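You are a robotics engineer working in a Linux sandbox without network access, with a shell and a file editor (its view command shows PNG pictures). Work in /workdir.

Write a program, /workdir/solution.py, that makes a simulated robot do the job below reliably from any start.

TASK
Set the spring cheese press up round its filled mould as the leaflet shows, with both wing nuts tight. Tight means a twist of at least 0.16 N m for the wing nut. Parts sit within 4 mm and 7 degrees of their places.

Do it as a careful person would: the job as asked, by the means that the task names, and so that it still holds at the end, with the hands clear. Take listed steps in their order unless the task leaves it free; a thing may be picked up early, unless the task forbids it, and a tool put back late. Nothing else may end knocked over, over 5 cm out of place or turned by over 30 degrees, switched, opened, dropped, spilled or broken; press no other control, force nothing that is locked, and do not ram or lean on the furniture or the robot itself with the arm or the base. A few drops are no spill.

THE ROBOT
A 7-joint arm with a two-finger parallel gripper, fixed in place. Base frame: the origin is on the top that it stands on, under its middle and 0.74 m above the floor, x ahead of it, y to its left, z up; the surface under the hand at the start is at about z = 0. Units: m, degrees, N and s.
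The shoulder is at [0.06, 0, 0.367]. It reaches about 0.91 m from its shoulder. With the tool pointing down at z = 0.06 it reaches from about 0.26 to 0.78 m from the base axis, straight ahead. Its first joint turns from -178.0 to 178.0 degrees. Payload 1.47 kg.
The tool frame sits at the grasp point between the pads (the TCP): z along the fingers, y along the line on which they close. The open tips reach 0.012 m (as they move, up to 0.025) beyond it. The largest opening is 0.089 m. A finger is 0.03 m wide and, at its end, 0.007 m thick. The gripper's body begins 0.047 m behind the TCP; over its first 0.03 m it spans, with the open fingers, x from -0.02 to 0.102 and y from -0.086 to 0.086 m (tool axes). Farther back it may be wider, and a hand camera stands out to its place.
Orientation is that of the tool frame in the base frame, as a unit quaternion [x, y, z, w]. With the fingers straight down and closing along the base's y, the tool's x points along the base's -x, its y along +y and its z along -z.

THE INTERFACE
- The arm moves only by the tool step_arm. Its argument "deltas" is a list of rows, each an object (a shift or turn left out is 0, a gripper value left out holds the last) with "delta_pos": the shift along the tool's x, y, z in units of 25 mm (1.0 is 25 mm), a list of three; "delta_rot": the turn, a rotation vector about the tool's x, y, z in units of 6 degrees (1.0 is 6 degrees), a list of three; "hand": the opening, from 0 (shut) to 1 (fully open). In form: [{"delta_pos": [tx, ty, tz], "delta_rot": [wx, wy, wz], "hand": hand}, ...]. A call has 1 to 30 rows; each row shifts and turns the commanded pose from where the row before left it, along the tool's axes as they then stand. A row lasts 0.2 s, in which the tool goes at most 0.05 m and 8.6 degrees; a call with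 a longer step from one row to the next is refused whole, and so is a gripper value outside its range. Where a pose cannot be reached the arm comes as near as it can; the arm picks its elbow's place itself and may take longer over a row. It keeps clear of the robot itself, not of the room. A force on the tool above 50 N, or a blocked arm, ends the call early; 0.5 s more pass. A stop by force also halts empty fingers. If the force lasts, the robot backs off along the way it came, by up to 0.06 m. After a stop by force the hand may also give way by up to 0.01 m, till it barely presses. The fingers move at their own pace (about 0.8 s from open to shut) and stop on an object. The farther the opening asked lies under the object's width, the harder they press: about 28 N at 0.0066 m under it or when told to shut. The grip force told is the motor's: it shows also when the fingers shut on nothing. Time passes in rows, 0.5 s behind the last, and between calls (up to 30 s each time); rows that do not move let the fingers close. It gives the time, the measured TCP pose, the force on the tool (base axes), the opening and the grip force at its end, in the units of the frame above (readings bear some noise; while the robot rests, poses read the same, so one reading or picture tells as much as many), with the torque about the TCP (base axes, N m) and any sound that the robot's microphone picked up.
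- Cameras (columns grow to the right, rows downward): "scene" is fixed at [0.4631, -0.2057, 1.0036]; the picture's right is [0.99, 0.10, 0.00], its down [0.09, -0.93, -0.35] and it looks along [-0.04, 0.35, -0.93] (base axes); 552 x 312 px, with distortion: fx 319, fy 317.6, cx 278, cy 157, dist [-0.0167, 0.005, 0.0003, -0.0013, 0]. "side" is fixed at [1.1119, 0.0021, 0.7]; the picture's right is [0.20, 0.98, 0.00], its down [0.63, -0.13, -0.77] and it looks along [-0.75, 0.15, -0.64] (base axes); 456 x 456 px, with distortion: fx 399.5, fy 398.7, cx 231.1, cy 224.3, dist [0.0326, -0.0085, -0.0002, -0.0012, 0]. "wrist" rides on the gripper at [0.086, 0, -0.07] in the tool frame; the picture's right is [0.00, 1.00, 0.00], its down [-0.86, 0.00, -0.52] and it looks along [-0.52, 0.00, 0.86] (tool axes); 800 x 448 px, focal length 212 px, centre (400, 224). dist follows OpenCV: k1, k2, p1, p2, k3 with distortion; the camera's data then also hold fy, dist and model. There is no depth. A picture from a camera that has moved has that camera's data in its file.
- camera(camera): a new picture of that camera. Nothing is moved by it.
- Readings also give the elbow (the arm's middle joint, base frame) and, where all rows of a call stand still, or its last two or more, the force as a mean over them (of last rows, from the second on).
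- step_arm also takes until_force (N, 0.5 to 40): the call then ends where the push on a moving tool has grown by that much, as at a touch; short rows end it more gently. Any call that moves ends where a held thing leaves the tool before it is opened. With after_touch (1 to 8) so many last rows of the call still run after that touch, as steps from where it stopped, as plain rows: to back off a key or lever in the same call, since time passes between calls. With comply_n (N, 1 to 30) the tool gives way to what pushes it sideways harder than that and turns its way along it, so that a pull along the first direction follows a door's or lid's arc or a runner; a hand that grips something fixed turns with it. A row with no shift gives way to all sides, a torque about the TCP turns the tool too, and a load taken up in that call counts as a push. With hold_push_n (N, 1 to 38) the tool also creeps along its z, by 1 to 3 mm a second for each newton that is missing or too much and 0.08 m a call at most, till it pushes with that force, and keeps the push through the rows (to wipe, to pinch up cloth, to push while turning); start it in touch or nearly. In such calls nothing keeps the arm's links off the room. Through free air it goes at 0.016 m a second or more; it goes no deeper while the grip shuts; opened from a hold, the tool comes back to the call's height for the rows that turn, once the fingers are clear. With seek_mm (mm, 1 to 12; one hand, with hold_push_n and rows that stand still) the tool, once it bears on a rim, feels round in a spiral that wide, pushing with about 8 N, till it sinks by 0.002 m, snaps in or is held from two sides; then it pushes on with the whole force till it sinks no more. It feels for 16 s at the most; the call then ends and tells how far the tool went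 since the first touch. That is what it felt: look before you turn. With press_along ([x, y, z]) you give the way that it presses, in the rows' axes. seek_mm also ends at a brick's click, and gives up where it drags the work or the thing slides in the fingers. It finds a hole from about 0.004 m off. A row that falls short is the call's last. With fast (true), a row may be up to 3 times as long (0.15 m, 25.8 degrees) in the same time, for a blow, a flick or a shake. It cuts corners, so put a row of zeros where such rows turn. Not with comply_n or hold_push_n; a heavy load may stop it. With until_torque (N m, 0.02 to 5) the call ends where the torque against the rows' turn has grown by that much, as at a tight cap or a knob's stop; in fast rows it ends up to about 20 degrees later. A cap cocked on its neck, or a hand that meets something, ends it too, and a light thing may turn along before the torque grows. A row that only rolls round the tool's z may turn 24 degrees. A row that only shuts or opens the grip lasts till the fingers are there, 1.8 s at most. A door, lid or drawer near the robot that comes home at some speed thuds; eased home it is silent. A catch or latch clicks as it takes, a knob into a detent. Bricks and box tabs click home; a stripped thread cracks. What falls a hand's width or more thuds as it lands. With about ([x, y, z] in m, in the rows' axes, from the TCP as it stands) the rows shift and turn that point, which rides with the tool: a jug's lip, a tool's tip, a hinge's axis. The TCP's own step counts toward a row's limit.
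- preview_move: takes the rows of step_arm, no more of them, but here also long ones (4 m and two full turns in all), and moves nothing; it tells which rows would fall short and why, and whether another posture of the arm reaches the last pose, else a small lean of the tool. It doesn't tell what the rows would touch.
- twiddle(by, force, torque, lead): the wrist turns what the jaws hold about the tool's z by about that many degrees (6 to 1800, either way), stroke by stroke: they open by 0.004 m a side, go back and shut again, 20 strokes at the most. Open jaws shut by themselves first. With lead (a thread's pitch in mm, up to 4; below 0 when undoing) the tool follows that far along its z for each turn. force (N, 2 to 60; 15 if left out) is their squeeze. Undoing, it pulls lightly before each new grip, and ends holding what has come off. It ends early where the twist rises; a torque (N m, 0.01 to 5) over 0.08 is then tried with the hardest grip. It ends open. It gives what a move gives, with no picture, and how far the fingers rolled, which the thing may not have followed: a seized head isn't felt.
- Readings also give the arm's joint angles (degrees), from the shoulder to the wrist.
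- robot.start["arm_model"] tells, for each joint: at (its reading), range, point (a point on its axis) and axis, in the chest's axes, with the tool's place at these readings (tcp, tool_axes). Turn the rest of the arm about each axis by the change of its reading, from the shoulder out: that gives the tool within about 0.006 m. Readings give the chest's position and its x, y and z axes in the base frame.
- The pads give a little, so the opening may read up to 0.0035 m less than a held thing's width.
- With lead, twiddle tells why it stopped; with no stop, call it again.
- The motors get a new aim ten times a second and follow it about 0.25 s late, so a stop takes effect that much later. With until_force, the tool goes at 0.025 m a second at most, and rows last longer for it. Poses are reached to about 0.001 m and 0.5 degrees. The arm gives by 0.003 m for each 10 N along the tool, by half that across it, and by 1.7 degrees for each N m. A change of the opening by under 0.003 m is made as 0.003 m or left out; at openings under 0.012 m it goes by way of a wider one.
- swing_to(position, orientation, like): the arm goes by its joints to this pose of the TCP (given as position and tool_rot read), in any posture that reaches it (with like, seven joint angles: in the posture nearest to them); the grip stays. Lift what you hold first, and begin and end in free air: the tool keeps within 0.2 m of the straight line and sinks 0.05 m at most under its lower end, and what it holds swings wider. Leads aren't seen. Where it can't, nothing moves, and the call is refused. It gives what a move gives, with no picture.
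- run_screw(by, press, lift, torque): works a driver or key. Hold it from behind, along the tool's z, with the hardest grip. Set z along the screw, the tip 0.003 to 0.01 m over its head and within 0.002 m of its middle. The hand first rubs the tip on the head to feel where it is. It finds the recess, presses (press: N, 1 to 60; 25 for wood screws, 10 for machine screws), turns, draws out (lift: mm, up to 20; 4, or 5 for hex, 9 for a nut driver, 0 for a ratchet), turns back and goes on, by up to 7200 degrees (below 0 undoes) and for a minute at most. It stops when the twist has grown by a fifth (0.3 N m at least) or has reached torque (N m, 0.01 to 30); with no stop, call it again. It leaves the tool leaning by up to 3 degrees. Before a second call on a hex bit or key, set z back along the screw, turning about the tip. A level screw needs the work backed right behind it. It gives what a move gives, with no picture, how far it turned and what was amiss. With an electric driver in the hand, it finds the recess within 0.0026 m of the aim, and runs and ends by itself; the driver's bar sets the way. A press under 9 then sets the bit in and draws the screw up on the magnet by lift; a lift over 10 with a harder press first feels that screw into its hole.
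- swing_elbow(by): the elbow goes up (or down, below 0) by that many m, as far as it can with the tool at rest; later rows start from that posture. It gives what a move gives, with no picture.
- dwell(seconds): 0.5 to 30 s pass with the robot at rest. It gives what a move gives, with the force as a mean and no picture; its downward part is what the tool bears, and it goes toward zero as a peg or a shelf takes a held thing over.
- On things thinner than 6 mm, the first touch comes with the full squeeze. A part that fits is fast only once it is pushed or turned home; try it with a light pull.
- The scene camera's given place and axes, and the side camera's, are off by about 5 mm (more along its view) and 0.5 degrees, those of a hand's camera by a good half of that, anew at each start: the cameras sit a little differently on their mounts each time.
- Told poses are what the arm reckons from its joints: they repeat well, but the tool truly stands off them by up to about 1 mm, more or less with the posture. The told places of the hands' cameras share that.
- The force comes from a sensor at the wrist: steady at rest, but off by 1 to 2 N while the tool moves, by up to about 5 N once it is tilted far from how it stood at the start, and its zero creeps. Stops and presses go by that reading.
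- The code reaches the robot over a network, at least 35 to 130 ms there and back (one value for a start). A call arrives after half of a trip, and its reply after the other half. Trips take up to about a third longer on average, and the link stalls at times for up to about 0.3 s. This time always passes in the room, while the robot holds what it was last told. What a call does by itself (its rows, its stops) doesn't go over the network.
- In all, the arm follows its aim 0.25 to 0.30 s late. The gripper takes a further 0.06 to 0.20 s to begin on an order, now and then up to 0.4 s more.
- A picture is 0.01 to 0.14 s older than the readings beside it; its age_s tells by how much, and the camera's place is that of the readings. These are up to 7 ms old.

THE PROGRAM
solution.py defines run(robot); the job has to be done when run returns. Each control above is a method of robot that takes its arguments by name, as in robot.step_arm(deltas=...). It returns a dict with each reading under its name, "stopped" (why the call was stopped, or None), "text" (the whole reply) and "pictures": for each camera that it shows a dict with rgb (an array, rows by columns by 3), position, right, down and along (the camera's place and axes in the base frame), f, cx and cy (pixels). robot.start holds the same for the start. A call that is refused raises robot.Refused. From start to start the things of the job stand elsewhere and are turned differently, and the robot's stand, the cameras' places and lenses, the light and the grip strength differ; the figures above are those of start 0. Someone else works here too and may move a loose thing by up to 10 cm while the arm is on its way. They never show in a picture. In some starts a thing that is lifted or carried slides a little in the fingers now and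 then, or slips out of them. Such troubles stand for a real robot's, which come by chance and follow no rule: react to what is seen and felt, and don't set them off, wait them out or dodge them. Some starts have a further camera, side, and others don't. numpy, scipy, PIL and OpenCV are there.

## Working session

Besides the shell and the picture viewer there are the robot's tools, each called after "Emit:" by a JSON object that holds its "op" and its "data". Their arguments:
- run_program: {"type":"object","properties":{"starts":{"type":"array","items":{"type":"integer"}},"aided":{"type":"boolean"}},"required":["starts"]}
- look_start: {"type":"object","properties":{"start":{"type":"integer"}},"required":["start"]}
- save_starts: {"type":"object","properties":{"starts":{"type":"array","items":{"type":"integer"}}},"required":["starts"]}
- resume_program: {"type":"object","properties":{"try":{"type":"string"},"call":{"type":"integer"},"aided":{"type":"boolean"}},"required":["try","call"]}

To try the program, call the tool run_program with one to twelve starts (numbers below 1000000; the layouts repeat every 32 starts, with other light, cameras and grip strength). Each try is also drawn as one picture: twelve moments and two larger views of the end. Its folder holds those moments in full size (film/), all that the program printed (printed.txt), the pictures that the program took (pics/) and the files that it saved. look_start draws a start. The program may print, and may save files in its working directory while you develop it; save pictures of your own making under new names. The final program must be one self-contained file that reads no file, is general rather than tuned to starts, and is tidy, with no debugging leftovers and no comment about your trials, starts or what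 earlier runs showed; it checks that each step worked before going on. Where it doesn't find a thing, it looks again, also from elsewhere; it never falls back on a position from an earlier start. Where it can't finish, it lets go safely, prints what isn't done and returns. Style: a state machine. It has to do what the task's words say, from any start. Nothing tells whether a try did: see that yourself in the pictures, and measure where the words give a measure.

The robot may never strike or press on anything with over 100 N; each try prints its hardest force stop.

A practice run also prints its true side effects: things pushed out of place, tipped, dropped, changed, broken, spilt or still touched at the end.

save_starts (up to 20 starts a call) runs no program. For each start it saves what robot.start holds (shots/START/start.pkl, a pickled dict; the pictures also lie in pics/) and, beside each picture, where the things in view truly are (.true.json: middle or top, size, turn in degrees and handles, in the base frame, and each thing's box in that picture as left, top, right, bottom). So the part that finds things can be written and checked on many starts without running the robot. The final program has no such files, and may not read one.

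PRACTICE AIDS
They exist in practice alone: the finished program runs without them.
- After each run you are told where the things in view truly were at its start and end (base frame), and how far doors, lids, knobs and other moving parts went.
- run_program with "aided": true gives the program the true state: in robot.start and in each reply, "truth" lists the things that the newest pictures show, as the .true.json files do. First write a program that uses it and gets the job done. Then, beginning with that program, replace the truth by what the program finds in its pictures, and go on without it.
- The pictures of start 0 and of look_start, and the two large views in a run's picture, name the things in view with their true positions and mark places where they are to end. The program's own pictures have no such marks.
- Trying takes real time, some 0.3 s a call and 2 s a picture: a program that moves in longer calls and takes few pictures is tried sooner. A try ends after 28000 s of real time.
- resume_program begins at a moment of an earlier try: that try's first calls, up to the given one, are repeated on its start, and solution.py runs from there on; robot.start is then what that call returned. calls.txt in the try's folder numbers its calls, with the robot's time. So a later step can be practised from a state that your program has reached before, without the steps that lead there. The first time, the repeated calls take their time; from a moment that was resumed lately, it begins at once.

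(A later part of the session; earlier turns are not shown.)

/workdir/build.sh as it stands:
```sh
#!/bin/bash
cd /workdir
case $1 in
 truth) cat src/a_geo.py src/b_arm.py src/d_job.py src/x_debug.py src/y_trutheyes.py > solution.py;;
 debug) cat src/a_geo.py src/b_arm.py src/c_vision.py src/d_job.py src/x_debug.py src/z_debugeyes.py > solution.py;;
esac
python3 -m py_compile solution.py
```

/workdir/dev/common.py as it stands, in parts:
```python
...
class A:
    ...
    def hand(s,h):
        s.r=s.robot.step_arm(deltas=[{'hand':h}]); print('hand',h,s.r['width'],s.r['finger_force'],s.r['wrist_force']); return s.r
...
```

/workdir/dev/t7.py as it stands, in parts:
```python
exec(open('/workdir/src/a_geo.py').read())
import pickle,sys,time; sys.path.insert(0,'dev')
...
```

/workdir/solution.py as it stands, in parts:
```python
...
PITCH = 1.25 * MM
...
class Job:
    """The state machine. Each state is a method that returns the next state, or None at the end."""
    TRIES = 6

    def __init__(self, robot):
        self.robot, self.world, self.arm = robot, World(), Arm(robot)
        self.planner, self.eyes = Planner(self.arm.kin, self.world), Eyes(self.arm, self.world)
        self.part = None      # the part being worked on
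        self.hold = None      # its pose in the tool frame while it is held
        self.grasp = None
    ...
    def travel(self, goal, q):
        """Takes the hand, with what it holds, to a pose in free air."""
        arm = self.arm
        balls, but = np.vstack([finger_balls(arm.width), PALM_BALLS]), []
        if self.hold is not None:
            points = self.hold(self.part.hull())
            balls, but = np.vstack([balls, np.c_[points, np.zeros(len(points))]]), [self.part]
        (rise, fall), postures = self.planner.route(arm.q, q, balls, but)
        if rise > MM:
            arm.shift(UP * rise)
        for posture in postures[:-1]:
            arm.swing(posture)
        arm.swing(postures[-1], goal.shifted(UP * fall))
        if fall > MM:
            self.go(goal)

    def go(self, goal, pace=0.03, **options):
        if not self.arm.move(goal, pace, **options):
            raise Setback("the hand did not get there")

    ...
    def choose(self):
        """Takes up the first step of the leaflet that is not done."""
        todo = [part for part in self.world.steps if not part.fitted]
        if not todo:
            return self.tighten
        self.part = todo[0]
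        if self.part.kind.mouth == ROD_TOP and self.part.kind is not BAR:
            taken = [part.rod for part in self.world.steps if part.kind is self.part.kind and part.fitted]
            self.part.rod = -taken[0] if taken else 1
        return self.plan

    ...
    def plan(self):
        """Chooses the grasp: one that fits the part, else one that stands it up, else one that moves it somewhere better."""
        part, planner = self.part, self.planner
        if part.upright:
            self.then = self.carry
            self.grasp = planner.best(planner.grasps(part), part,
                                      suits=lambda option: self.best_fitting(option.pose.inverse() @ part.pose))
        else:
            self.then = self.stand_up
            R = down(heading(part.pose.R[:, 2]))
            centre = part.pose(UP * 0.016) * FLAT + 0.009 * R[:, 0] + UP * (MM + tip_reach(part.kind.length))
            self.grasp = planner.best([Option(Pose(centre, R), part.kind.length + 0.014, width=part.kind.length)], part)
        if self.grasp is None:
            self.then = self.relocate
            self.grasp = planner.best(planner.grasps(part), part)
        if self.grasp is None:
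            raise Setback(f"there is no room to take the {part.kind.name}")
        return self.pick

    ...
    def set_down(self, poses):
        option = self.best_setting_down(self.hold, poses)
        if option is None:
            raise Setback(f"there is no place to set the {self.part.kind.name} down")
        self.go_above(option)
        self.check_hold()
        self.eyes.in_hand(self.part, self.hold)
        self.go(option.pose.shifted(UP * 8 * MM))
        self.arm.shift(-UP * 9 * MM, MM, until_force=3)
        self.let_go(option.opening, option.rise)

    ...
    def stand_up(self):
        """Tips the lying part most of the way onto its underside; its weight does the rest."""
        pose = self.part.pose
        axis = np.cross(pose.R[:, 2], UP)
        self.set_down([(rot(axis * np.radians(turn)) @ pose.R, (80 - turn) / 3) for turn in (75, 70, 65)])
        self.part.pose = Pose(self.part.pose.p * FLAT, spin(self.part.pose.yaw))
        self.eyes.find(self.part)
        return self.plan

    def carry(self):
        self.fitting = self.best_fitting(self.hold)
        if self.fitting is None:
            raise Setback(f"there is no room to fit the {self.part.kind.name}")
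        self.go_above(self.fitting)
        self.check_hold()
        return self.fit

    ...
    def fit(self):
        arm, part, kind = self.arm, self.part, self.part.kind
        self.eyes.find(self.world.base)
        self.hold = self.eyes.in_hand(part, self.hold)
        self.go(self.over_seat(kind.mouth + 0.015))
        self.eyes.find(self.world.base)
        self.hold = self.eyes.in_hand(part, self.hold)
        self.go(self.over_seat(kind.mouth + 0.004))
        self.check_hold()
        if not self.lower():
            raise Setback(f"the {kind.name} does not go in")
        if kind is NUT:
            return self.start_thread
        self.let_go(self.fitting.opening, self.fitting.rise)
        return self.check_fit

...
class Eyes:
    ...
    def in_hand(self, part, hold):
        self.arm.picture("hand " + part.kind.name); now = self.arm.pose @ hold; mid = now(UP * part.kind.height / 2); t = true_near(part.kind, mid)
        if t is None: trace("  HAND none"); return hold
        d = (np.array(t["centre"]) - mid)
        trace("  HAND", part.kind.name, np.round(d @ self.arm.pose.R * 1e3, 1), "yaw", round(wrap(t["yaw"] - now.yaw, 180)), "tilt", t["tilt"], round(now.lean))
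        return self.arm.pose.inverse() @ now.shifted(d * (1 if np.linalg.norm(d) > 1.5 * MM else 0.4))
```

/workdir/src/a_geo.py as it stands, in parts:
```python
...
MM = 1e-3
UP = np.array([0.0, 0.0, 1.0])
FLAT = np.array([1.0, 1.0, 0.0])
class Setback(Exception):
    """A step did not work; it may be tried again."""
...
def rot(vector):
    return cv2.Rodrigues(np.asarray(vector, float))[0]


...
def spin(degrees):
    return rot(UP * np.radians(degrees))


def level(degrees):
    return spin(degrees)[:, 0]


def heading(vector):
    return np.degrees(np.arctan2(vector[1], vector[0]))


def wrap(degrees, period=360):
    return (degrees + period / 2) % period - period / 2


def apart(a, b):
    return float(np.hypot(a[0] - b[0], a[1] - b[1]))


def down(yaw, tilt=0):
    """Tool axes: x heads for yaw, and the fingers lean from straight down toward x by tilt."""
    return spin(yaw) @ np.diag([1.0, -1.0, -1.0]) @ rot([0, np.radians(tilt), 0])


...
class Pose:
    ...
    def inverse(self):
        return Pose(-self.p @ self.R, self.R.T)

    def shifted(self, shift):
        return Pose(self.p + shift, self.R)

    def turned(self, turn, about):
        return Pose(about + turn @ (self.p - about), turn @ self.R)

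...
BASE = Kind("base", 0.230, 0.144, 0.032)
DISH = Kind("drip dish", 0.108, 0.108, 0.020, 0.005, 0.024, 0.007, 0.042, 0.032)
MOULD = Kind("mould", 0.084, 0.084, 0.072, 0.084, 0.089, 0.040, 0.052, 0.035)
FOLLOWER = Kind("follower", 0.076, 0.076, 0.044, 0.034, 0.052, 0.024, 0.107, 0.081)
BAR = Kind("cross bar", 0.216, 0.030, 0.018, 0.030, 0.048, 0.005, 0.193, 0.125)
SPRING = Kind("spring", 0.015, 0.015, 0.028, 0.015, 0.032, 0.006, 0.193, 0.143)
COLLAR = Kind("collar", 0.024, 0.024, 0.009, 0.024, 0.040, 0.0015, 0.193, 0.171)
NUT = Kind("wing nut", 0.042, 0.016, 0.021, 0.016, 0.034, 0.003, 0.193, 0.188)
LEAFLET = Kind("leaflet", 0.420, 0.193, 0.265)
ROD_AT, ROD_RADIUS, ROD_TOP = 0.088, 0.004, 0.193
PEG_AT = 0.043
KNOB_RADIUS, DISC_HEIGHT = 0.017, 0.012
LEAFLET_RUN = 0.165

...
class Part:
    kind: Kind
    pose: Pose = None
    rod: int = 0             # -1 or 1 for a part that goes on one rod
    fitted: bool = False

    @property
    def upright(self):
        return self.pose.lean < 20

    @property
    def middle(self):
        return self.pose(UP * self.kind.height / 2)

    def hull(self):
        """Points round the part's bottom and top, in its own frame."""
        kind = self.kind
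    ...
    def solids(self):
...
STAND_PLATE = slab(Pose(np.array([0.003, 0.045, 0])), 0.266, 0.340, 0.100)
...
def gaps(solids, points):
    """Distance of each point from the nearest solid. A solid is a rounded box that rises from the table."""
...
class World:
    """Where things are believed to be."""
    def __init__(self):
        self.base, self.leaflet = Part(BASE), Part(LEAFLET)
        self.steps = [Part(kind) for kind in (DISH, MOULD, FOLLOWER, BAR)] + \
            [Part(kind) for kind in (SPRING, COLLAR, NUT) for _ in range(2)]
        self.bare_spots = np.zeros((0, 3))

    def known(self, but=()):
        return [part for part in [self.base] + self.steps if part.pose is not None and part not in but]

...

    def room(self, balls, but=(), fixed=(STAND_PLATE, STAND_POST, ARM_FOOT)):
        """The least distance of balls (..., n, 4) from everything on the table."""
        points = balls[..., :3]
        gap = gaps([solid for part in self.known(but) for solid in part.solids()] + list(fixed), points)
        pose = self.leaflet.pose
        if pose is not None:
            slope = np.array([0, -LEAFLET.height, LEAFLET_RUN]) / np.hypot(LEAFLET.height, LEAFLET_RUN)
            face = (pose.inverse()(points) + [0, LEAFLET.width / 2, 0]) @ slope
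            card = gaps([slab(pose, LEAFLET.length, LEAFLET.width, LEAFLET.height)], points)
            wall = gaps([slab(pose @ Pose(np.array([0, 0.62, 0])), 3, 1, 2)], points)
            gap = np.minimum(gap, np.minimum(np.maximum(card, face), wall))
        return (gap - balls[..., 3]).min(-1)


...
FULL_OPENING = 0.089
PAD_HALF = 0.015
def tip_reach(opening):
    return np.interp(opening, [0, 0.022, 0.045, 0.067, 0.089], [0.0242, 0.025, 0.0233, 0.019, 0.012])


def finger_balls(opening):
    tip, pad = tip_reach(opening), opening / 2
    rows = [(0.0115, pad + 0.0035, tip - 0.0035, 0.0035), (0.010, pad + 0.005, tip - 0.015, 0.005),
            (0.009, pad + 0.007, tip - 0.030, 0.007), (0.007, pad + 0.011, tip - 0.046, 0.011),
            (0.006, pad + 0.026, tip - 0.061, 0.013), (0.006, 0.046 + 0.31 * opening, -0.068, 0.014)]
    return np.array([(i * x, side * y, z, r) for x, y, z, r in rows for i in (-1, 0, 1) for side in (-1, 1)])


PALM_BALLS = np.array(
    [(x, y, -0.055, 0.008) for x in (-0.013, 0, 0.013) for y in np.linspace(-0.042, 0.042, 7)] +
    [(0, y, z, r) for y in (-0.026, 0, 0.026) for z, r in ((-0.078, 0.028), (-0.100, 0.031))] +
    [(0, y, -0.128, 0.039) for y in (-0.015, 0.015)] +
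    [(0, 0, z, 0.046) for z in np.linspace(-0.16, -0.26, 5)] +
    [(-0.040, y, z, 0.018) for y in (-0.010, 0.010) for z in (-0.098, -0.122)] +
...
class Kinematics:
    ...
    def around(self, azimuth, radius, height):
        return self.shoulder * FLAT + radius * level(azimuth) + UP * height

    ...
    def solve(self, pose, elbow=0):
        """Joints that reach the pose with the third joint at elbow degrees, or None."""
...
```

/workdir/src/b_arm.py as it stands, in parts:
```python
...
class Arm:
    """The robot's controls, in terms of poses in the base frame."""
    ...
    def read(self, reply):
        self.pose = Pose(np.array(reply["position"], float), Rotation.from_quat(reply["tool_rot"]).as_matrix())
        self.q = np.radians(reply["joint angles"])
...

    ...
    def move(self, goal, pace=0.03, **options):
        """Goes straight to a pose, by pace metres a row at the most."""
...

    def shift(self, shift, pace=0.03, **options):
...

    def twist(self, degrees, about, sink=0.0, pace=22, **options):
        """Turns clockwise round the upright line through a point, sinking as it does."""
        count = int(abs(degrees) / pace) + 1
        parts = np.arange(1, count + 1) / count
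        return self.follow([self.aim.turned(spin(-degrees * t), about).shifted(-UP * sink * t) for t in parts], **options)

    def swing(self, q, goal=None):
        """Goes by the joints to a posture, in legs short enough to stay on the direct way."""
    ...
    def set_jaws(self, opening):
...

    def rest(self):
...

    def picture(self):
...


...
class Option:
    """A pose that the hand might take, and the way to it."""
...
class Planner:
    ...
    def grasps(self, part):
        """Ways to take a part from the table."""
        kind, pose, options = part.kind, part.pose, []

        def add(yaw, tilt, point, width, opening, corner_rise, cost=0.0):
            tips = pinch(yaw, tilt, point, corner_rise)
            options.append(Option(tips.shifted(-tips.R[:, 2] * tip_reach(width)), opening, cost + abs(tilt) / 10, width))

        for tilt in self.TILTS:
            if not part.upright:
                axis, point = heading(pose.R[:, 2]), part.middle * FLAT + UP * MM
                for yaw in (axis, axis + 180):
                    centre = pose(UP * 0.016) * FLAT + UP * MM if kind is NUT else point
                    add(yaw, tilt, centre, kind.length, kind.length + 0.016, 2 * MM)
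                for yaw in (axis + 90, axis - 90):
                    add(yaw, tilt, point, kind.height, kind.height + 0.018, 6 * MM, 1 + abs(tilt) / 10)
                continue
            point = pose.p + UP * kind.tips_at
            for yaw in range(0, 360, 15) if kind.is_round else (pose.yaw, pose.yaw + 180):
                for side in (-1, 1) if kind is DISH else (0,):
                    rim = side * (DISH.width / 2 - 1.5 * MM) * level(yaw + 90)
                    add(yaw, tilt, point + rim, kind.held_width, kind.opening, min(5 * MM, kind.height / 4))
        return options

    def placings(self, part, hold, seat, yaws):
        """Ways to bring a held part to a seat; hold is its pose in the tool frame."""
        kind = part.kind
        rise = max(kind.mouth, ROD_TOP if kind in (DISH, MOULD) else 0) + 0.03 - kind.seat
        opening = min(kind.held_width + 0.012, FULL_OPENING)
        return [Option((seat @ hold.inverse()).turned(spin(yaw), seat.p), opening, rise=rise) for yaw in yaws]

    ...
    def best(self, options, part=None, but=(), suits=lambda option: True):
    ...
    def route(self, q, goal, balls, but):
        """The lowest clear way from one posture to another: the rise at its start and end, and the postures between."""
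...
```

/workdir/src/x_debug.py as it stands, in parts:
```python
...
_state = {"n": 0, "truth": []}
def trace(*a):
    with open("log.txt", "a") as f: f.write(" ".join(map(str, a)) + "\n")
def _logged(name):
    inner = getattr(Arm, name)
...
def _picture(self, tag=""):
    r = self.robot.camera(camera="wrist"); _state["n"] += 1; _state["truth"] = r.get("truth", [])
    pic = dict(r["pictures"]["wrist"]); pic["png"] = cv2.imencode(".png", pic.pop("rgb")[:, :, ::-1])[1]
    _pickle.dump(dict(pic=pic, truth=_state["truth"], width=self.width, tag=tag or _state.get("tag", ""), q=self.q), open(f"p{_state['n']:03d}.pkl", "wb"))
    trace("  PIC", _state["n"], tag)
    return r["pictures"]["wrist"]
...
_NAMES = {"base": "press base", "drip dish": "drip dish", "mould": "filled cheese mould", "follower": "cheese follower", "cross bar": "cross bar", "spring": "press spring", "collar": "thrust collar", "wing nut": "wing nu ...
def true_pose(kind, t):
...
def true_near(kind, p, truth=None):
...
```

View /tmp/sheet.png

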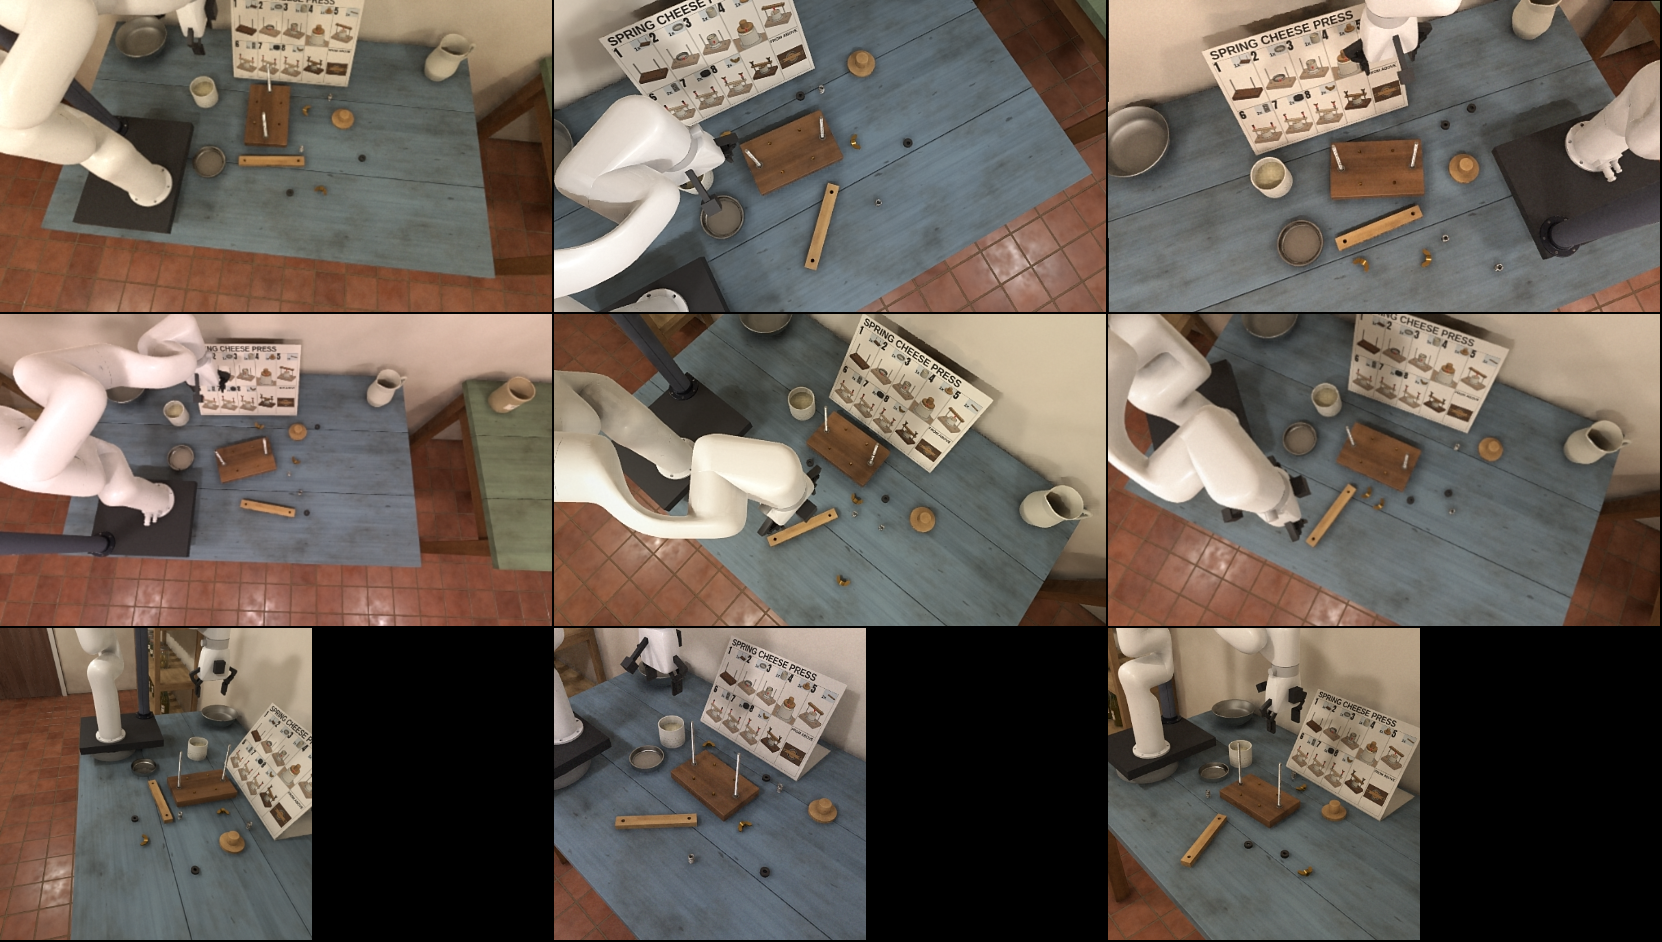

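```bash
cd /workdir; cat > src/d_job.py <<'E'


# ---------------------------------------------------------------- the job

TIGHT = 0.23              # N m, with a margin over the twist that is asked
STROKE_OPENING = 0.056    # clears the wings
# Turn from the base's azimuth, reach, roll and tilt of the hand.
VIEWPOINTS = ((-35, 0.36, -60, 0), (-30, 0.43, 0, 31), (0, 0.46, 0, 31), (30, 0.43, 0, 31), (35, 0.36, 60, 0))


class Job:
    """The state machine. Each state is a method that returns the next state, or None at the end."""
    MOST_SETBACKS = 8        # in one step
    MOST_GRASPS = 8

    def __init__(self, robot):
        self.robot, self.world, self.arm = robot, World(), Arm(robot)
        self.planner, self.eyes = Planner(self.arm.kin, self.world), Eyes(self.arm, self.world)
        self.part = None      # the part being worked on
        self.hold = None      # its pose in the tool frame while it is held
        self.grasp = None     # how it is taken
        self.then = None      # the state that follows the grasp
        self.fitting = None   # how it is put in
        self.setbacks = self.grasps = self.surveys = 0

    def run(self):
        state = self.survey
        while state:
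            try:
                trace("STATE", state.__name__, self.part and self.part.kind.name)
                state = state()
            except (Setback, self.robot.Refused) as trouble:
                trace("SETBACK", trouble)
                print(f"{state.__name__}: {trouble}")
                self.setbacks += 1
                if state == self.finish:
                    break
                state = self.recover if self.setbacks < self.MOST_SETBACKS else self.finish
        undone = [f"{part.kind.name} not fitted" for part in self.world.steps if not part.fitted] + \
            ["wing nut not tight" for nut in self.world.nuts if not nut.tight]
        print("Not done: " + ", ".join(undone) if undone else "The press is set up, and both wing nuts are tight.")

    # ------------------------------------------------------------ going places

    def travel(self, goal, q):
        """Takes the hand, with what it holds, to a pose in free air."""
        arm = self.arm
        balls, but = np.vstack([finger_balls(arm.width), PALM_BALLS]), []
        if self.hold is not None:
            points = self.hold(self.part.hull())
            balls, but = np.vstack([balls, np.c_[points, np.zeros(len(points))]]), [self.part]
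        (rise, fall), postures = self.planner.route(arm.q, q, balls, but)
        if rise > MM:
            arm.shift(UP * rise)
        for posture in postures[:-1]:
            arm.swing(posture)
        arm.swing(postures[-1], goal.shifted(UP * fall))
        if fall > MM:
            self.go(goal)

    def go(self, goal, pace=0.03, **options):
        if not self.arm.move(goal, pace, **options):
            raise Setback("the hand did not get there")

    def go_above(self, option):
        self.travel(option.pose.shifted(UP * option.rise), option.above)

    # ------------------------------------------------------------ holding

    def squeezed(self):
        """The opening that is asked of the jaws for a firm grip."""
        return max(0.0, self.grasp.width - 0.012)

    def holding(self):
        return self.hold is not None and self.arm.width > self.squeezed() + 2.5 * MM

    def check_hold(self):
        if not self.holding() or abs(self.arm.width - self.grasp.width) > 4 * MM:
            raise Setback(f"the {self.part.kind.name} has slipped")

    def let_go(self, opening, rise):
        self.part.pose, self.hold = self.arm.pose @ self.hold, None
        self.arm.set_jaws(opening)
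        self.arm.shift(UP * rise)

    def best_fitting(self, hold):
        part, seat = self.part, self.world.seat(self.part)
        options = self.planner.placings(part, hold, seat, (0, 180) if part.kind is BAR else range(0, 360, 15))
        for option in options:
            option.cost = 2 * abs(option.pose.R[:, 1] @ seat.R[:, 1]) if part.rod else 0
        nested = [other for other in self.world.steps if other.kind is MOULD and part.kind is FOLLOWER]
        return self.planner.best(options, but=[part] + nested)

    def best_setting_down(self, hold, attitudes):
        """Where and how to put the held part on a bare spot of the table, in one of the given (axes, cost)."""
        hull, spots = self.part.hull(), self.world.bare_spots
        room = self.world.room(np.c_[spots, np.zeros(len(spots))][:, None], [self.part]) - self.part.kind.length / 2
        reach = np.linalg.norm((spots - self.arm.kin.shoulder)[:, :2], axis=1)
        costs = np.abs(reach - 0.52) / 0.05 + np.maximum(0, 0.14 - room) / 0.02
        options = []
        for index in [index for index in np.argsort(costs) if room[index] > 0.02][:12]:
            for R, cost in attitudes:
                resting = Pose(spots[index] - UP * (hull @ R[2]).min(), R)
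                options += [Option((resting @ hold.inverse()).turned(spin(yaw), spots[index]),
                                   min(self.grasp.width + 0.012, FULL_OPENING), costs[index] + cost) for yaw in range(0, 360, 30)]
        return self.planner.best(options, but=[self.part])

    def set_down(self, attitudes):
        option = self.best_setting_down(self.hold, attitudes)
        if option is None:
            raise Setback(f"there is no place to set the {self.part.kind.name} down")
        self.go_above(option)
        self.go(option.pose.shifted(UP * 0.025))
        self.arm.move(option.pose.shifted(-UP * 2 * MM), 2 * MM, until_force=3)
        self.let_go(option.opening, option.rise)

    def over_seat(self, height):
        """The tool pose, headed as it is now, that holds the part upright over its seat at a height."""
        seat, now = self.world.seat(self.part), self.arm.aim @ self.hold
        yaw = now.yaw + wrap(seat.yaw - now.yaw, 180) if self.part.kind is BAR else now.yaw
        return Pose(seat.p * FLAT + UP * height, spin(yaw)) @ self.hold.inverse()

    def held_height(self):
        return (self.arm.pose @ self.hold).p[2]

    # ------------------------------------------------------------ states: finding

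    def survey(self):
        """Looks over the table from several places, other ones each time."""
        arm, kin, base = self.arm, self.arm.kin, self.world.base
        arm.set_jaws(FULL_OPENING)
        views = [self.eyes.look()]
        if base.pose is None:
            self.eyes.glance(views[0])
        middle = kin.azimuth((base.pose or arm.pose).p)
        aside = (0, 1, -1)[self.surveys % 3]
        self.surveys += 1
        for turn, reach, roll, tilt in VIEWPOINTS[::1 if kin.azimuth(arm.pose.p) < middle else -1]:
            azimuth = min(middle + turn + 12 * aside, 85)
            pose = Pose(kin.around(azimuth, reach - 0.02 * abs(aside), 0.31), down(azimuth + roll + 25 * aside, tilt))
            q = kin.solve(pose)
            if q is not None:
                self.travel(pose, q)
                views.append(self.eyes.look())
        self.eyes.search(views)
        return self.choose

    def choose(self):
        """Takes up the first step of the leaflet that is not done."""
        world = self.world
        todo = [part for part in world.steps if not part.fitted]
        if not todo:
            return self.tighten
        for part in (world.base, world.leaflet, todo[0]):
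            if part.pose is None:
                raise Setback(f"the {part.kind.name} is not in sight")
        if any(part.pose is None for part in todo) and self.surveys < 3:
            return self.survey
        self.part = todo[0]
        return self.plan

    # ------------------------------------------------------------ states: fetching

    def plan(self):
        """Chooses the grasp: one that fits the part, else one that stands it up, else one that moves it somewhere better."""
        part, planner = self.part, self.planner
        self.grasps += 1
        if self.grasps > self.MOST_GRASPS:
            self.grasps = 0
            raise Setback(f"the {part.kind.name} cannot be taken the right way")
        if part.upright:
            self.then = self.carry
            self.grasp = planner.best(planner.grasps(part), part,
                                      suits=lambda option: self.best_fitting(option.pose.inverse() @ part.pose))
        else:
            self.then = self.stand_up
            self.grasp = planner.best(planner.righting_grasps(part), part)
        if self.grasp is None:
            self.then = self.relocate
            self.grasp = planner.best(planner.grasps(part), part)
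        if self.grasp is None:
            raise Setback(f"there is no room to take the {part.kind.name}")
        return self.pick

    def pick(self):
        arm, part, grasp = self.arm, self.part, self.grasp
        arm.set_jaws(grasp.opening)
        self.go_above(grasp)
        pose = grasp.pose
        for rise in (max(0.03, part.kind.height - part.kind.tips_at + 0.012), 0):
            before = part.pose
            self.eyes.find(part, self.eyes.look())
            turn = 0 if part.kind.is_round and part.upright else wrap(part.pose.yaw - before.yaw)
            if apart(before.p, part.pose.p) > 8 * MM or abs(turn) > 12 or abs(before.lean - part.pose.lean) > 30:
                return self.plan
            pose = pose.turned(spin(turn), before.p).shifted((part.pose.p - before.p) * FLAT)
            self.go(pose.shifted(UP * rise), until_force=8)
        arm.set_jaws(self.squeezed())
        if abs(arm.width - grasp.width) > min(4 * MM, grasp.width / 2):
            arm.set_jaws(grasp.opening)
            raise Setback(f"the jaws missed the {part.kind.name}")
        self.hold = arm.pose.inverse() @ part.pose
        self.go(arm.aim.shifted(UP * 0.025), 0.015)
        overhang = 0.02 - gaps([STAND_PLATE], part.pose(part.hull())).min()
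        if overhang > 0:
            self.go(arm.aim.shifted(level(heading(part.pose.p - [*STAND_PLATE[:2], 0])) * 1.4 * overhang))
        self.check_hold()
        return self.then

    def relocate(self):
        self.set_down([(self.part.pose.R, 0)])
        self.eyes.find(self.part, self.eyes.look())
        return self.plan

    def stand_up(self):
        """Tips the lying part most of the way onto its underside; its weight does the rest."""
        part = self.part
        axis = np.cross(part.pose.R[:, 2], UP)
        turns = (75, 70, 65) if part.kind is NUT else (90, 85, 80)
        self.set_down([(rot(axis * np.radians(turn)) @ part.pose.R, (90 - turn) / 3) for turn in turns])
        part.pose = Pose(part.pose.p * FLAT, spin(part.pose.yaw))
        self.eyes.find(part, self.eyes.look())
        return self.plan

    def carry(self):
        self.fitting = self.best_fitting(self.hold)
        if self.fitting is None:
            raise Setback(f"there is no room to fit the {self.part.kind.name}")
        self.go_above(self.fitting)
        return self.align

    # ------------------------------------------------------------ states: fitting

    def align(self):
        """Sees the base and the held part in one picture, and brings the part over its seat."""
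        base = self.world.base
        for height in (0.015, 0.004):
            self.check_hold()
            view, before = self.eyes.look(), base.pose
            self.hold = self.eyes.in_hand(self.part, self.hold, view)
            self.eyes.find(base, view)
            if apart(before.p, base.pose.p) > 8 * MM or abs(wrap(base.pose.yaw - before.yaw)) > 5:
                return self.carry
            if (self.arm.pose @ self.hold).lean > 20:
                raise Setback(f"the {self.part.kind.name} has turned in the fingers")
            self.go(self.over_seat(self.part.kind.mouth + height), until_force=8)
        return self.enter

    def enter(self):
        """Lowers the held part through the mouth of its seat, feeling round for the way in if it catches."""
        arm, kind = self.arm, self.part.kind
        inside = max(kind.mouth - 6 * MM, kind.seat)
        ahead = heading(np.cross(UP, arm.pose.R[:, 1]))
        probes = [(0, 0)] + [(radius, angle) for radius, count in ((1.3, 6), (2.6, 10)) for angle in np.arange(count) * 360 / count]
        for radius, angle in sorted(probes, key=lambda probe: probe[0] * (2 - abs(level(probe[1])[0]))):
            self.check_hold()
            aside = level(ahead + angle) * radius * MM
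            arm.move(self.over_seat(kind.mouth + 3 * MM).shifted(aside))
            arm.move(self.over_seat(inside - MM).shifted(aside), MM, until_force=7)
            trace("LOWER", radius, angle, (arm.pose @ self.hold).p, arm.force)
            if self.held_height() < inside + 2 * MM:
                return self.start_thread if kind is NUT else self.lower
            arm.shift(UP * 4 * MM)
        raise Setback(f"the {kind.name} does not go in")

    def lower(self):
        """Takes the part down to its seat and lets go; on the rods it may slide the rest of the way."""
        arm, seat = self.arm, self.part.kind.seat
        for _ in range(3):
            if self.held_height() > seat + 8 * MM:
                arm.shift(UP * (seat + 6 * MM - self.held_height()), 5 * MM, until_force=10)
            if seat + 2 * MM < self.held_height() < seat + 8 * MM:
                arm.shift(UP * (seat - MM - self.held_height()), 1.5 * MM, until_force=4)
        self.let_go(self.fitting.opening, self.fitting.rise)
        return self.check_fit

    def start_thread(self):
        self.arm.twist(120, (self.arm.pose @ self.hold).p, pace=12, hold_push_n=4)
        self.let_go(STROKE_OPENING, 0.04)
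        return self.check_fit

    def check_fit(self):
        if not self.eyes.on_seat(self.part, self.eyes.look()):
            raise Setback(f"the {self.part.kind.name} is not in its place")
        self.part.fitted, self.setbacks, self.grasps = True, 0, 0
        return self.choose

    # ------------------------------------------------------------ states: tightening

    def tighten(self):
        """Runs the nuts down by turns, so that the cross bar stays level."""
        loose = [nut for nut in self.world.nuts if not nut.tight]
        if not loose:
            return self.finish
        self.part = min(loose, key=lambda nut: nut.strokes)
        if self.part.strokes > 40:
            raise Setback("the wing nut does not get tight")
        return self.run_down

    def run_down(self):
        """Turns a nut by its boss, half a turn at a stroke, till it meets the collar."""
        arm, nut = self.arm, self.part
        axis = self.world.seat(nut).p * FLAT

        def grip(yaw):
            return Pose(axis + UP * (nut.pose.p[2] + 4 * MM + tip_reach(NUT.width)), down(yaw + wrap(nut.pose.yaw - yaw, 180)))

        option = Option(grip(arm.kin.azimuth(axis) + 90), STROKE_OPENING, rise=0.04)
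        if self.planner.posture(option) is None:
            raise Setback("the wing nut is out of reach")
        arm.set_jaws(STROKE_OPENING)
        self.go_above(option)
        if not self.eyes.on_seat(nut, self.eyes.look()):
            nut.fitted = False
            raise Setback("the wing nut is not on its rod")
        axis = self.world.seat(nut).p * FLAT
        self.go(grip(option.pose.yaw), until_force=6)
        for stroke in range(4):
            if stroke:
                arm.twist(-180, axis)
            arm.set_jaws(0)
            if abs(arm.width - NUT.width) > 3 * MM:
                arm.set_jaws(STROKE_OPENING)
                raise Setback("the jaws missed the wing nut")
            start, nut.strokes = arm.pose.yaw, nut.strokes + 1
            if not arm.twist(180, axis, pace=12, until_torque=0.1):
                nut.tight = self.snug(axis)
            trace("STROKE", nut.rod, arm.torque, arm.force, arm.width, nut.tight, round(wrap(start - arm.pose.yaw - 90) + 90))
            nut.pose = Pose(nut.pose.p - UP * PITCH / 2, spin(arm.pose.yaw))
            interrupted = abs(wrap(start - 180 - arm.pose.yaw)) > 5
            axis = axis + arm.force * FLAT * 0.03 * MM
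            arm.set_jaws(STROKE_OPENING)
            if nut.tight or interrupted:
                break
        arm.shift(UP * 0.04)
        return self.tighten

    def snug(self, axis):
        """Turns on in small steps, in which the pads come to bear on the wings. Returns whether the nut is tight."""
        for _ in range(22):
            self.arm.twist(2.5, axis)
            trace("SNUG", self.arm.torque, self.arm.force, self.arm.width)
            if self.arm.torque[2] > TIGHT:
                return True
        return False

    # ------------------------------------------------------------ states: trouble and the end

    def get_clear(self):
        """Lifts the hand off whatever it is at."""
        arm = self.arm
        arm.rest()
        if not self.holding():
            self.hold = None
        top = ROD_TOP if gaps(self.world.base.solids(), arm.pose.p) < 0.25 else 0.08
        arm.aim = arm.pose
        arm.shift(UP * np.clip(top + 0.07 - arm.pose.p[2], 0, 0.25), 0.015)

    def recover(self):
        if self.world.base.pose is not None:
            self.get_clear()
        if self.hold is not None:
            if self.setbacks == 1 and self.then == self.carry:
                return self.carry
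            self.set_down([(self.part.pose.R, 0)])
        return self.survey

    def finish(self):
        """Leaves the hand empty and clear of the press."""
        if self.world.base.pose is not None:
            self.get_clear()
        if self.hold is not None:
            self.set_down([(self.part.pose.R, 0)])
        self.arm.shift(UP * max(0, 0.32 - self.arm.pose.p[2]))


def run(robot):
    Job(robot).run()
E
python3 - <<'E'
import re
p='/workdir/src/a_geo.py'; s=open(p).read()
s=s.replace('''    fitted: bool = False

''','''    fitted: bool = False
    tight: bool = False
    strokes: int = 0         # half turns that a nut has had

''')
s=s.replace('''            [Part(kind) for kind in (SPRING, COLLAR, NUT) for _ in range(2)]
''','''            [Part(kind, rod=rod) for kind in (SPRING, COLLAR, NUT) for rod in (1, -1)]
        self.nuts = self.steps[-2:]
''')
s=s.replace("PEG_AT = 0.043\n","PEG_AT = 0.043\nPITCH = 1.25 * MM\n")
s=s.replace('''    def room(self, balls''','''    def place(self, part, pose):
        """Notes a part's pose; what is fitted to the base goes with it."""
        if part is self.base and part.pose is not None:
            for other in self.steps:
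                if other.fitted:
                    other.pose = pose @ part.pose.inverse() @ other.pose
        part.pose = pose

    def room(self, balls''')
open(p,'w').write(s)
p='/workdir/src/b_arm.py'; s=open(p).read()
s=s.replace('''    def twist(self, degrees, about, sink=0.0, pace=22, **options):
        """Turns clockwise round the upright line through a point, sinking as it does."""''','''    def twist(self, degrees, about, pace=22, **options):
        """Turns clockwise round the upright line through a point."""''').replace(".shifted(-UP * sink * t)","")
s=s.replace('''    def placings(self''','''    def righting_grasps(self, part):
        """Ways to take a lying part so that a tilt of the hand stands it up, with the fingers clear of its underside."""
        kind, axis = part.kind, part.pose.R[:, 2]
        tilts, along = ((0,), 0.025) if kind is NUT else ((-20, -25), 0.022)
        options = []
        for tilt in tilts:
            R = down(heading(axis), tilt)
            tips = part.pose(UP * along) * FLAT + UP * PAD_HALF * np.sin(np.radians(-tilt))
            options.append(Option(Pose(tips - R[:, 2] * tip_reach(kind.length), R), kind.length + 0.012, width=kind.length))
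        return options

    def placings(self''')
s=s.replace("part.middle * FLAT + UP * MM","part.middle * FLAT").replace("pose(UP * 0.016) * FLAT + UP * MM if","pose(UP * 0.016) * FLAT if")
open(p,'w').write(s)
E
cat > src/y_trutheyes.py <<'E'


class Eyes:
    def __init__(self, arm, world): self.arm, self.world = arm, world
    def look(self):
        self.arm.picture(); return _state["truth"]
    def glance(self, view):
        T = list(self.arm.robot.start["truth"]) + view
        for p in (self.world.base, self.world.leaflet):
            t = true_near(p.kind, np.zeros(3), T)
            if t: p.pose = true_pose(p.kind, t)
    def search(self, views):
        world, seen = self.world, []
        for view in views:
            for t in view: seen[:] = [o for o in seen if not (o["name"] == t["name"] and apart(o["centre"], t["centre"]) < 0.01)] + [t]
        for kind in (BASE, LEAFLET, DISH, MOULD, FOLLOWER, BAR, SPRING, COLLAR, NUT):
            T = [t for t in seen if t["name"] == _NAMES[kind.name]]
            parts = [p for p in [world.base, world.leaflet] + world.steps if p.kind is kind]
            for p in parts:
                if p.fitted: T = [t for t in T if apart(t["centre"], p.pose.p) > 0.01]
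            for p, t in zip([p for p in parts if not p.fitted], T): world.place(p, true_pose(kind, t))
        trace("SURVEY", [(p.kind.name, p.pose is not None and p.pose.p) for p in [world.base, world.leaflet] + world.steps])
        if not len(world.bare_spots):
            c = np.array([p.pose.p for p in world.known()]); g = np.array([(x, y, 0) for x in np.arange(-0.3, 0.9, 0.04) for y in np.arange(-0.9, 0.9, 0.04)])
            world.bare_spots = g[np.linalg.norm(g[:, None] - c, axis=2).min(1) < 0.05]
    def find(self, part, view):
        t = true_near(part.kind, part.middle)
        trace("  TRUE", part.kind.name, t and (t["centre"], t["yaw"], t["tilt"]))
        if t:
            pose = true_pose(part.kind, t)
            if (part.upright and abs(wrap(pose.yaw - part.pose.yaw)) > 90): pose = Pose(pose.p, pose.R @ spin(180)) if pose.lean < 20 else pose
            self.world.place(part, pose)
    def on_seat(self, part, view):
        self.find(part, view); d = part.pose.p - self.world.seat(part).p
        trace("  SEAT", part.kind.name, np.round(d * 1e3, 1))
        return np.hypot(*d[:2]) < 0.004 and (-0.01 if part.kind is NUT else -0.004) < d[2] < 0.004
    def in_hand(self, part, hold, view):
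        now = self.arm.pose @ hold; mid = now(UP * part.kind.height / 2); t = true_near(part.kind, mid)
        if t is None: trace("  HAND none"); return hold
        d = (np.array(t["centre"]) - mid)
        trace("  HAND", part.kind.name, np.round(d @ self.arm.pose.R * 1e3, 1), "yaw", round(wrap(t["yaw"] - now.yaw, 180)), "tilt", t["tilt"], round(now.lean))
        return self.arm.pose.inverse() @ now.shifted(d * (1 if np.linalg.norm(d) > 1.5 * MM else 0.4))
E
python3 - <<'E'
p='/workdir/src/x_debug.py'; s=open(p).read()
s=s.replace('''def trace(*a):
''','''def trace(*a):
    if a[0] == "STATE": _state["tag"] = f"{a[1]} {a[2]}"
''')
s=s.replace('''tag=tag or _state.get("tag", ""), q=self.q)''','''tag=tag or _state.get("tag", ""), q=self.q, belief=_belief())''')
s+='''_job_init = Job.__init__
def _job_init2(self, robot): _job_init(self, robot); _state["job"] = self
Job.__init__ = _job_init2
def _belief():
    j = _state["job"]; w = j.world; P = [w.base, w.leaflet] + w.steps
    return dict(parts=[(p.pose and (p.pose.p, p.pose.R), p.fitted) for p in P], part=P.index(j.part) if j.part else None, hold=j.hold and (j.hold.p, j.hold.R), tool=(j.arm.pose.p, j.arm.pose.R))
'''
open(p,'w').write(s)
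E
./build.sh truth && echo ok
```

```text
ok
```

Emit:
{"op": "run_program", "data": {"starts": [1,5,6,10,12,21], "aided": true}}

```text
start 1: the program ran to its end; ended at 751 s after 446 calls; force stops 0; side effects: none; picture: runs/016_start1/film.png
truly, at the start (base frame, m): press base middle [0.276, -0.425, 0.096], turned -93.0 degrees; drip dish middle [0.211, -0.195, 0.01], turned -89.0 degrees; filled cheese mould middle [0.336, -0.178, 0.036], turned -76.0 degrees; cheese follower middle [0.412, -0.71, 0.022], turned -59.0 degrees; cross bar middle [0.072, -0.405, 0.009], turned 136.0 degrees; press spring middle [0.054, -0.556, 0.014], turned 9.0 degrees; thrust collar middle [0.155, -0.707, 0.005], turned -23.0 degrees; press spring middle [0.394, -0.577, 0.014], turned -168.0 degrees; thrust collar middle [0.409, -0.519, 0.005], turned 71.0 degrees; wing nut middle [0.398, -0.288, 0.008], turned -47.0 degrees; wing nut middle [0.223, -0.585, 0.008], turned -13.0 degrees; cheese press leaflet middle [0.564, -0.385, 0.133], turned -92.0 degrees
truly, at the end (base frame, m): press base middle [0.276, -0.425, 0.096], turned -93.0 degrees; drip dish middle [0.276, -0.425, 0.042], turned -138.0 degrees; filled cheese mould middle [0.276, -0.424, 0.071], turned -108.0 degrees; cheese follower middle [0.276, -0.425, 0.103], turned 12.0 degrees; cross bar middle [0.276, -0.426, 0.134], turned 87.0 degrees; press spring middle [0.272, -0.513, 0.157], turned 144.0 degrees; thrust collar middle [0.271, -0.513, 0.175], turned 43.0 degrees; press spring middle [0.28, -0.337, 0.157], turned -112.0 degrees; thrust collar middle [0.281, -0.337, 0.175], turned 113.0 degrees; wing nut middle [0.271, -0.513, 0.191], turned 4.0 degrees; wing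 nut middle [0.281, -0.337, 0.191], turned 7.0 degrees; cheese press leaflet middle [0.564, -0.385, 0.133], turned -92.0 degrees
stand_up: it found no way there; nothing moved
The press is set up, and both wing nuts are tight.

start 5: the program ran to its end; ended at 25 s after 33 calls; force stops 0; side effects: none; picture: runs/016_start5/film.png
truly, at the start (base frame, m): press base middle [0.469, -0.055, 0.096], turned -40.0 degrees; drip dish middle [0.318, -0.177, 0.01], turned -81.0 degrees; filled cheese mould middle [0.24, 0.18, 0.036], turned -127.0 degrees; cheese follower middle [0.624, -0.202, 0.022], turned -147.0 degrees; cross bar middle [0.432, -0.356, 0.009], turned -47.0 degrees; press spring middle [0.567, -0.345, 0.014], turned -70.0 degrees; thrust collar middle [0.597, -0.391, 0.005], turned -12.0 degrees; press spring middle [0.63, -0.321, 0.014], turned 46.0 degrees; thrust collar middle [0.701, -0.331, 0.005], turned -68.0 degrees; wing nut middle [0.778, -0.219, 0.008], turned -39.0 degrees; wing nut middle [0.535, -0.244, 0.008], turned -9.0 degrees; cheese press leaflet middle [0.675, 0.108, 0.133], turned -40.0 degrees
truly, at the end (base frame, m): press base middle [0.469, -0.055, 0.096], turned -40.0 degrees; drip dish middle [0.318, -0.177, 0.01], turned -81.0 degrees; filled cheese mould middle [0.24, 0.18, 0.036], turned -127.0 degrees; cheese follower middle [0.624, -0.202, 0.022], turned -147.0 degrees; cross bar middle [0.432, -0.356, 0.009], turned -47.0 degrees; press spring middle [0.567, -0.345, 0.014], turned -70.0 degrees; thrust collar middle [0.597, -0.391, 0.005], turned -12.0 degrees; press spring middle [0.63, -0.321, 0.014], turned 46.0 degrees; thrust collar middle [0.701, -0.331, 0.005], turned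 -68.0 degrees; wing nut middle [0.778, -0.219, 0.008], turned -39.0 degrees; wing nut middle [0.535, -0.244, 0.008], turned -9.0 degrees; cheese press leaflet middle [0.675, 0.108, 0.133], turned -40.0 degrees
survey: there is no clear way for the arm
survey: there is no clear way for the arm
survey: there is no clear way for the arm
survey: there is no clear way for the arm
survey: there is no clear way for the arm
survey: there is no clear way for the arm
survey: there is no clear way for the arm
survey: there is no clear way for the arm
Not done: drip dish not fitted, mould not fitted, follower not fitted, cross bar not fitted, spring not fitted, spring not fitted, collar not fitted, collar not fitted, wing nut not fitted, wing nut not fitted, wing nut not tight, wing nut not tight

start 6: the program ran to its end; ended at 853 s after 534 calls; force stops 0; side effects: none; picture: runs/016_start6/film.png
truly, at the start (base frame, m): press base middle [0.481, -0.226, 0.096], turned -45.0 degrees; drip dish middle [0.264, -0.081, 0.01], turned -66.0 degrees; filled cheese mould middle [0.388, 0.004, 0.036], turned 76.0 degrees; cheese follower middle [0.825, -0.324, 0.022], turned -71.0 degrees; cross bar middle [0.282, -0.348, 0.009], turned -146.0 degrees; press spring middle [0.725, -0.281, 0.014], turned -100.0 degrees; thrust collar middle [0.526, -0.389, 0.005], turned 36.0 degrees; press spring middle [0.631, -0.466, 0.014], turned 62.0 degrees; thrust collar middle [0.645, -0.409, 0.005], turned 83.0 degrees; wing nut middle [0.431, -0.369, 0.008], turned -153.0 degrees; wing nut middle [0.406, -0.322, 0.008], turned -151.0 degrees
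truly, at the end (base frame, m): press base middle [0.481, -0.227, 0.096], turned -45.0 degrees; drip dish middle [0.481, -0.227, 0.042], turned -148.0 degrees; filled cheese mould middle [0.482, -0.227, 0.071], turned 0.0 degrees; cheese follower middle [0.482, -0.226, 0.103], turned 14.0 degrees; cross bar middle [0.482, -0.226, 0.134], turned -45.0 degrees; press spring middle [0.542, -0.289, 0.157], turned -29.0 degrees; thrust collar middle [0.543, -0.289, 0.175], turned 151.0 degrees; press spring middle [0.419, -0.164, 0.157], turned 157.0 degrees; thrust collar middle [0.419, -0.165, 0.175], turned 149.0 degrees; wing nut middle [0.543, -0.289, 0.191], turned -128.0 degrees; wing nut middle [0.418, -0.164, 0.191], turned -130.0 degrees; cheese press leaflet middle [0.686, -0.037, 0.133], turned -42.0 degrees
stand_up: it found no way there; nothing moved
stand_up: it found no way there; nothing moved
stand_up: it found no way there; nothing moved
The press is set up, and both wing nuts are tight.

start 10: the program ran to its end; ended at 684 s after 419 calls; force stops 0; side effects: none; picture: runs/016_start10/film.png
truly, at the start (base frame, m): press base middle [0.387, 0.227, 0.096], turned -2.0 degrees; drip dish middle [0.2, 0.046, 0.01], turned 8.0 degrees; filled cheese mould middle [0.181, 0.286, 0.036], turned 104.0 degrees; cheese follower middle [0.624, 0.209, 0.022], turned 173.0 degrees; cross bar middle [0.48, 0.016, 0.009], turned 165.0 degrees; press spring middle [0.672, 0.018, 0.014], turned -60.0 degrees; thrust collar middle [0.712, 0.217, 0.005], turned 37.0 degrees; press spring middle [0.445, 0.347, 0.014], turned -13.0 degrees; thrust collar middle [0.653, 0.074, 0.005], turned -38.0 degrees; wing nut middle [0.569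, 0.322, 0.008], turned 96.0 degrees; wing nut middle [0.586, -0.068, 0.008], turned 90.0 degrees
truly, at the end (base frame, m): press base middle [0.387, 0.226, 0.096], turned -2.0 degrees; drip dish middle [0.387, 0.228, 0.042], turned -4.0 degrees; filled cheese mould middle [0.387, 0.227, 0.071], turned 10.0 degrees; cheese follower middle [0.387, 0.227, 0.103], turned -153.0 degrees; cross bar middle [0.387, 0.227, 0.134], turned 178.0 degrees; press spring middle [0.474, 0.224, 0.157], turned 20.0 degrees; thrust collar middle [0.475, 0.224, 0.175], turned 103.0 degrees; press spring middle [0.299, 0.23, 0.157], turned 11.0 degrees; thrust collar middle [0.299, 0.23, 0.175], turned 43.0 degrees; wing nut middle [0.475, 0.223, 0.191], turned -73.0 degrees; wing nut middle [0.299, 0.229, 0.191], turned -82.0 degrees; cheese press leaflet middle [0.337, 0.5, 0.133], turned 5.0 degrees
The press is set up, and both wing nuts are tight.

start 12: the program ran to its end; ended at 295 s after 252 calls; force stops 0; side effects: none; picture: runs/016_start12/film.png
truly, at the start (base frame, m): press base middle [0.207, 0.487, 0.096], turned 72.0 degrees; drip dish middle [0.095, 0.72, 0.01], turned -92.0 degrees; filled cheese mould middle [0.267, 0.738, 0.036], turned 149.0 degrees; cheese follower middle [0.135, 0.278, 0.022], turned 116.0 degrees; cross bar middle [0.066, 0.531, 0.009], turned -88.0 degrees; press spring middle [-0.118, 0.301, 0.014], turned 47.0 degrees; thrust collar middle [0.285, 0.19, 0.005], turned 11.0 degrees; press spring middle [-0.013, 0.393, 0.014], turned 32.0 degrees; thrust collar middle [0.264, 0.275, 0.005], turned 152.0 degrees; wing nut middle [-0.04, 0.451, 0.008], turned 155.0 degrees; wing nut middle [0.0,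 0.598, 0.008], turned -142.0 degrees; cheese press leaflet middle [0.448, 0.557, 0.133], turned -90.0 degrees
truly, at the end (base frame, m): press base middle [0.207, 0.487, 0.096], turned 72.0 degrees; drip dish middle [0.207, 0.487, 0.042], turned 145.0 degrees; filled cheese mould middle [0.207, 0.488, 0.071], turned 57.0 degrees; cheese follower middle [0.207, 0.487, 0.103], turned 102.0 degrees; cross bar middle [0.207, 0.487, 0.134], turned -108.0 degrees; press spring middle [-0.118, 0.301, 0.014], turned 47.0 degrees; thrust collar middle [0.285, 0.19, 0.005], turned 11.0 degrees; press spring middle [-0.013, 0.393, 0.014], turned 32.0 degrees; thrust collar middle [0.264, 0.275, 0.005], turned 152.0 degrees; wing nut middle [-0.04, 0.451, 0.008], turned 155.0 degrees; wing nut middle [0.0, 0.598, 0.008], turned -142.0 degrees
align: the follower has slipped
pick: there is no clear way for the arm
pick: there is no clear way for the arm
pick: there is no clear way for the arm
pick: there is no clear way for the arm
pick: there is no clear way for the arm
pick: there is no clear way for the arm
pick: there is no clear way for the arm
pick: there is no clear way for the arm
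Not done: spring not fitted, spring not fitted, collar not fitted, collar not fitted, wing nut not fitted, wing nut not fitted, wing nut not tight, wing nut not tight

start 21: the program ran to its end; ended at 434 s after 299 calls; force stops 0; side effects: none; picture: runs/016_start21/film.png
truly, at the start (base frame, m): press base middle [0.254, -0.302, 0.096], turned 107.0 degrees; drip dish middle [0.255, -0.032, 0.01], turned -113.0 degrees; filled cheese mould middle [0.446, 0.003, 0.036], turned 116.0 degrees; cheese follower middle [0.39, -0.516, 0.022], turned -102.0 degrees; cross bar middle [0.056, -0.402, 0.009], turned 81.0 degrees; press spring middle [0.123, -0.529, 0.014], turned 65.0 degrees; thrust collar middle [0.419, -0.602, 0.005], turned 56.0 degrees; press spring middle [0.2, -0.484, 0.014], turned 145.0 degrees; thrust collar middle [0.044, -0.558, 0.005], turned -154.0 degrees; wing nut middle [0.259, -0.509, 0.008], turned 56.0 degrees; wing nut middle [0.413, -0.349, 0.008], turned 70.0 degrees; cheese press leaflet middle [0.562, -0.299, 0.133], turned -88.0 degrees
truly, at the end (base frame, m): press base middle [0.254, -0.302, 0.096], turned 107.0 degrees; drip dish middle [0.255, -0.301, 0.042], turned 166.0 degrees; filled cheese mould middle [0.254, -0.302, 0.071], turned 77.0 degrees; cheese follower middle [0.255, -0.302, 0.103], turned -58.0 degrees; cross bar middle [0.254, -0.302, 0.134], turned 107.0 degrees; press spring middle [0.02, -0.421, 0.014], turned -81.0 degrees; thrust collar middle [0.419, -0.602, 0.005], turned 56.0 degrees; press spring middle [0.2, -0.484, 0.014], turned 145.0 degrees; thrust collar middle [0.044, -0.558, 0.005], turned -154.0 degrees; wing nut middle [0.259, -0.509, 0.008],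 turned 56.0 degrees; wing nut middle [0.413, -0.349, 0.008], turned 70.0 degrees
carry: there is no clear way for the arm
carry: there is no clear way for the arm
carry: there is no clear way for the arm
carry: there is no clear way for the arm
carry: there is no clear way for the arm
carry: there is no clear way for the arm
carry: there is no clear way for the arm
carry: there is no clear way for the arm
Not done: spring not fitted, spring not fitted, collar not fitted, collar not fitted, wing nut not fitted, wing nut not fitted, wing nut not tight, wing nut not tight
```

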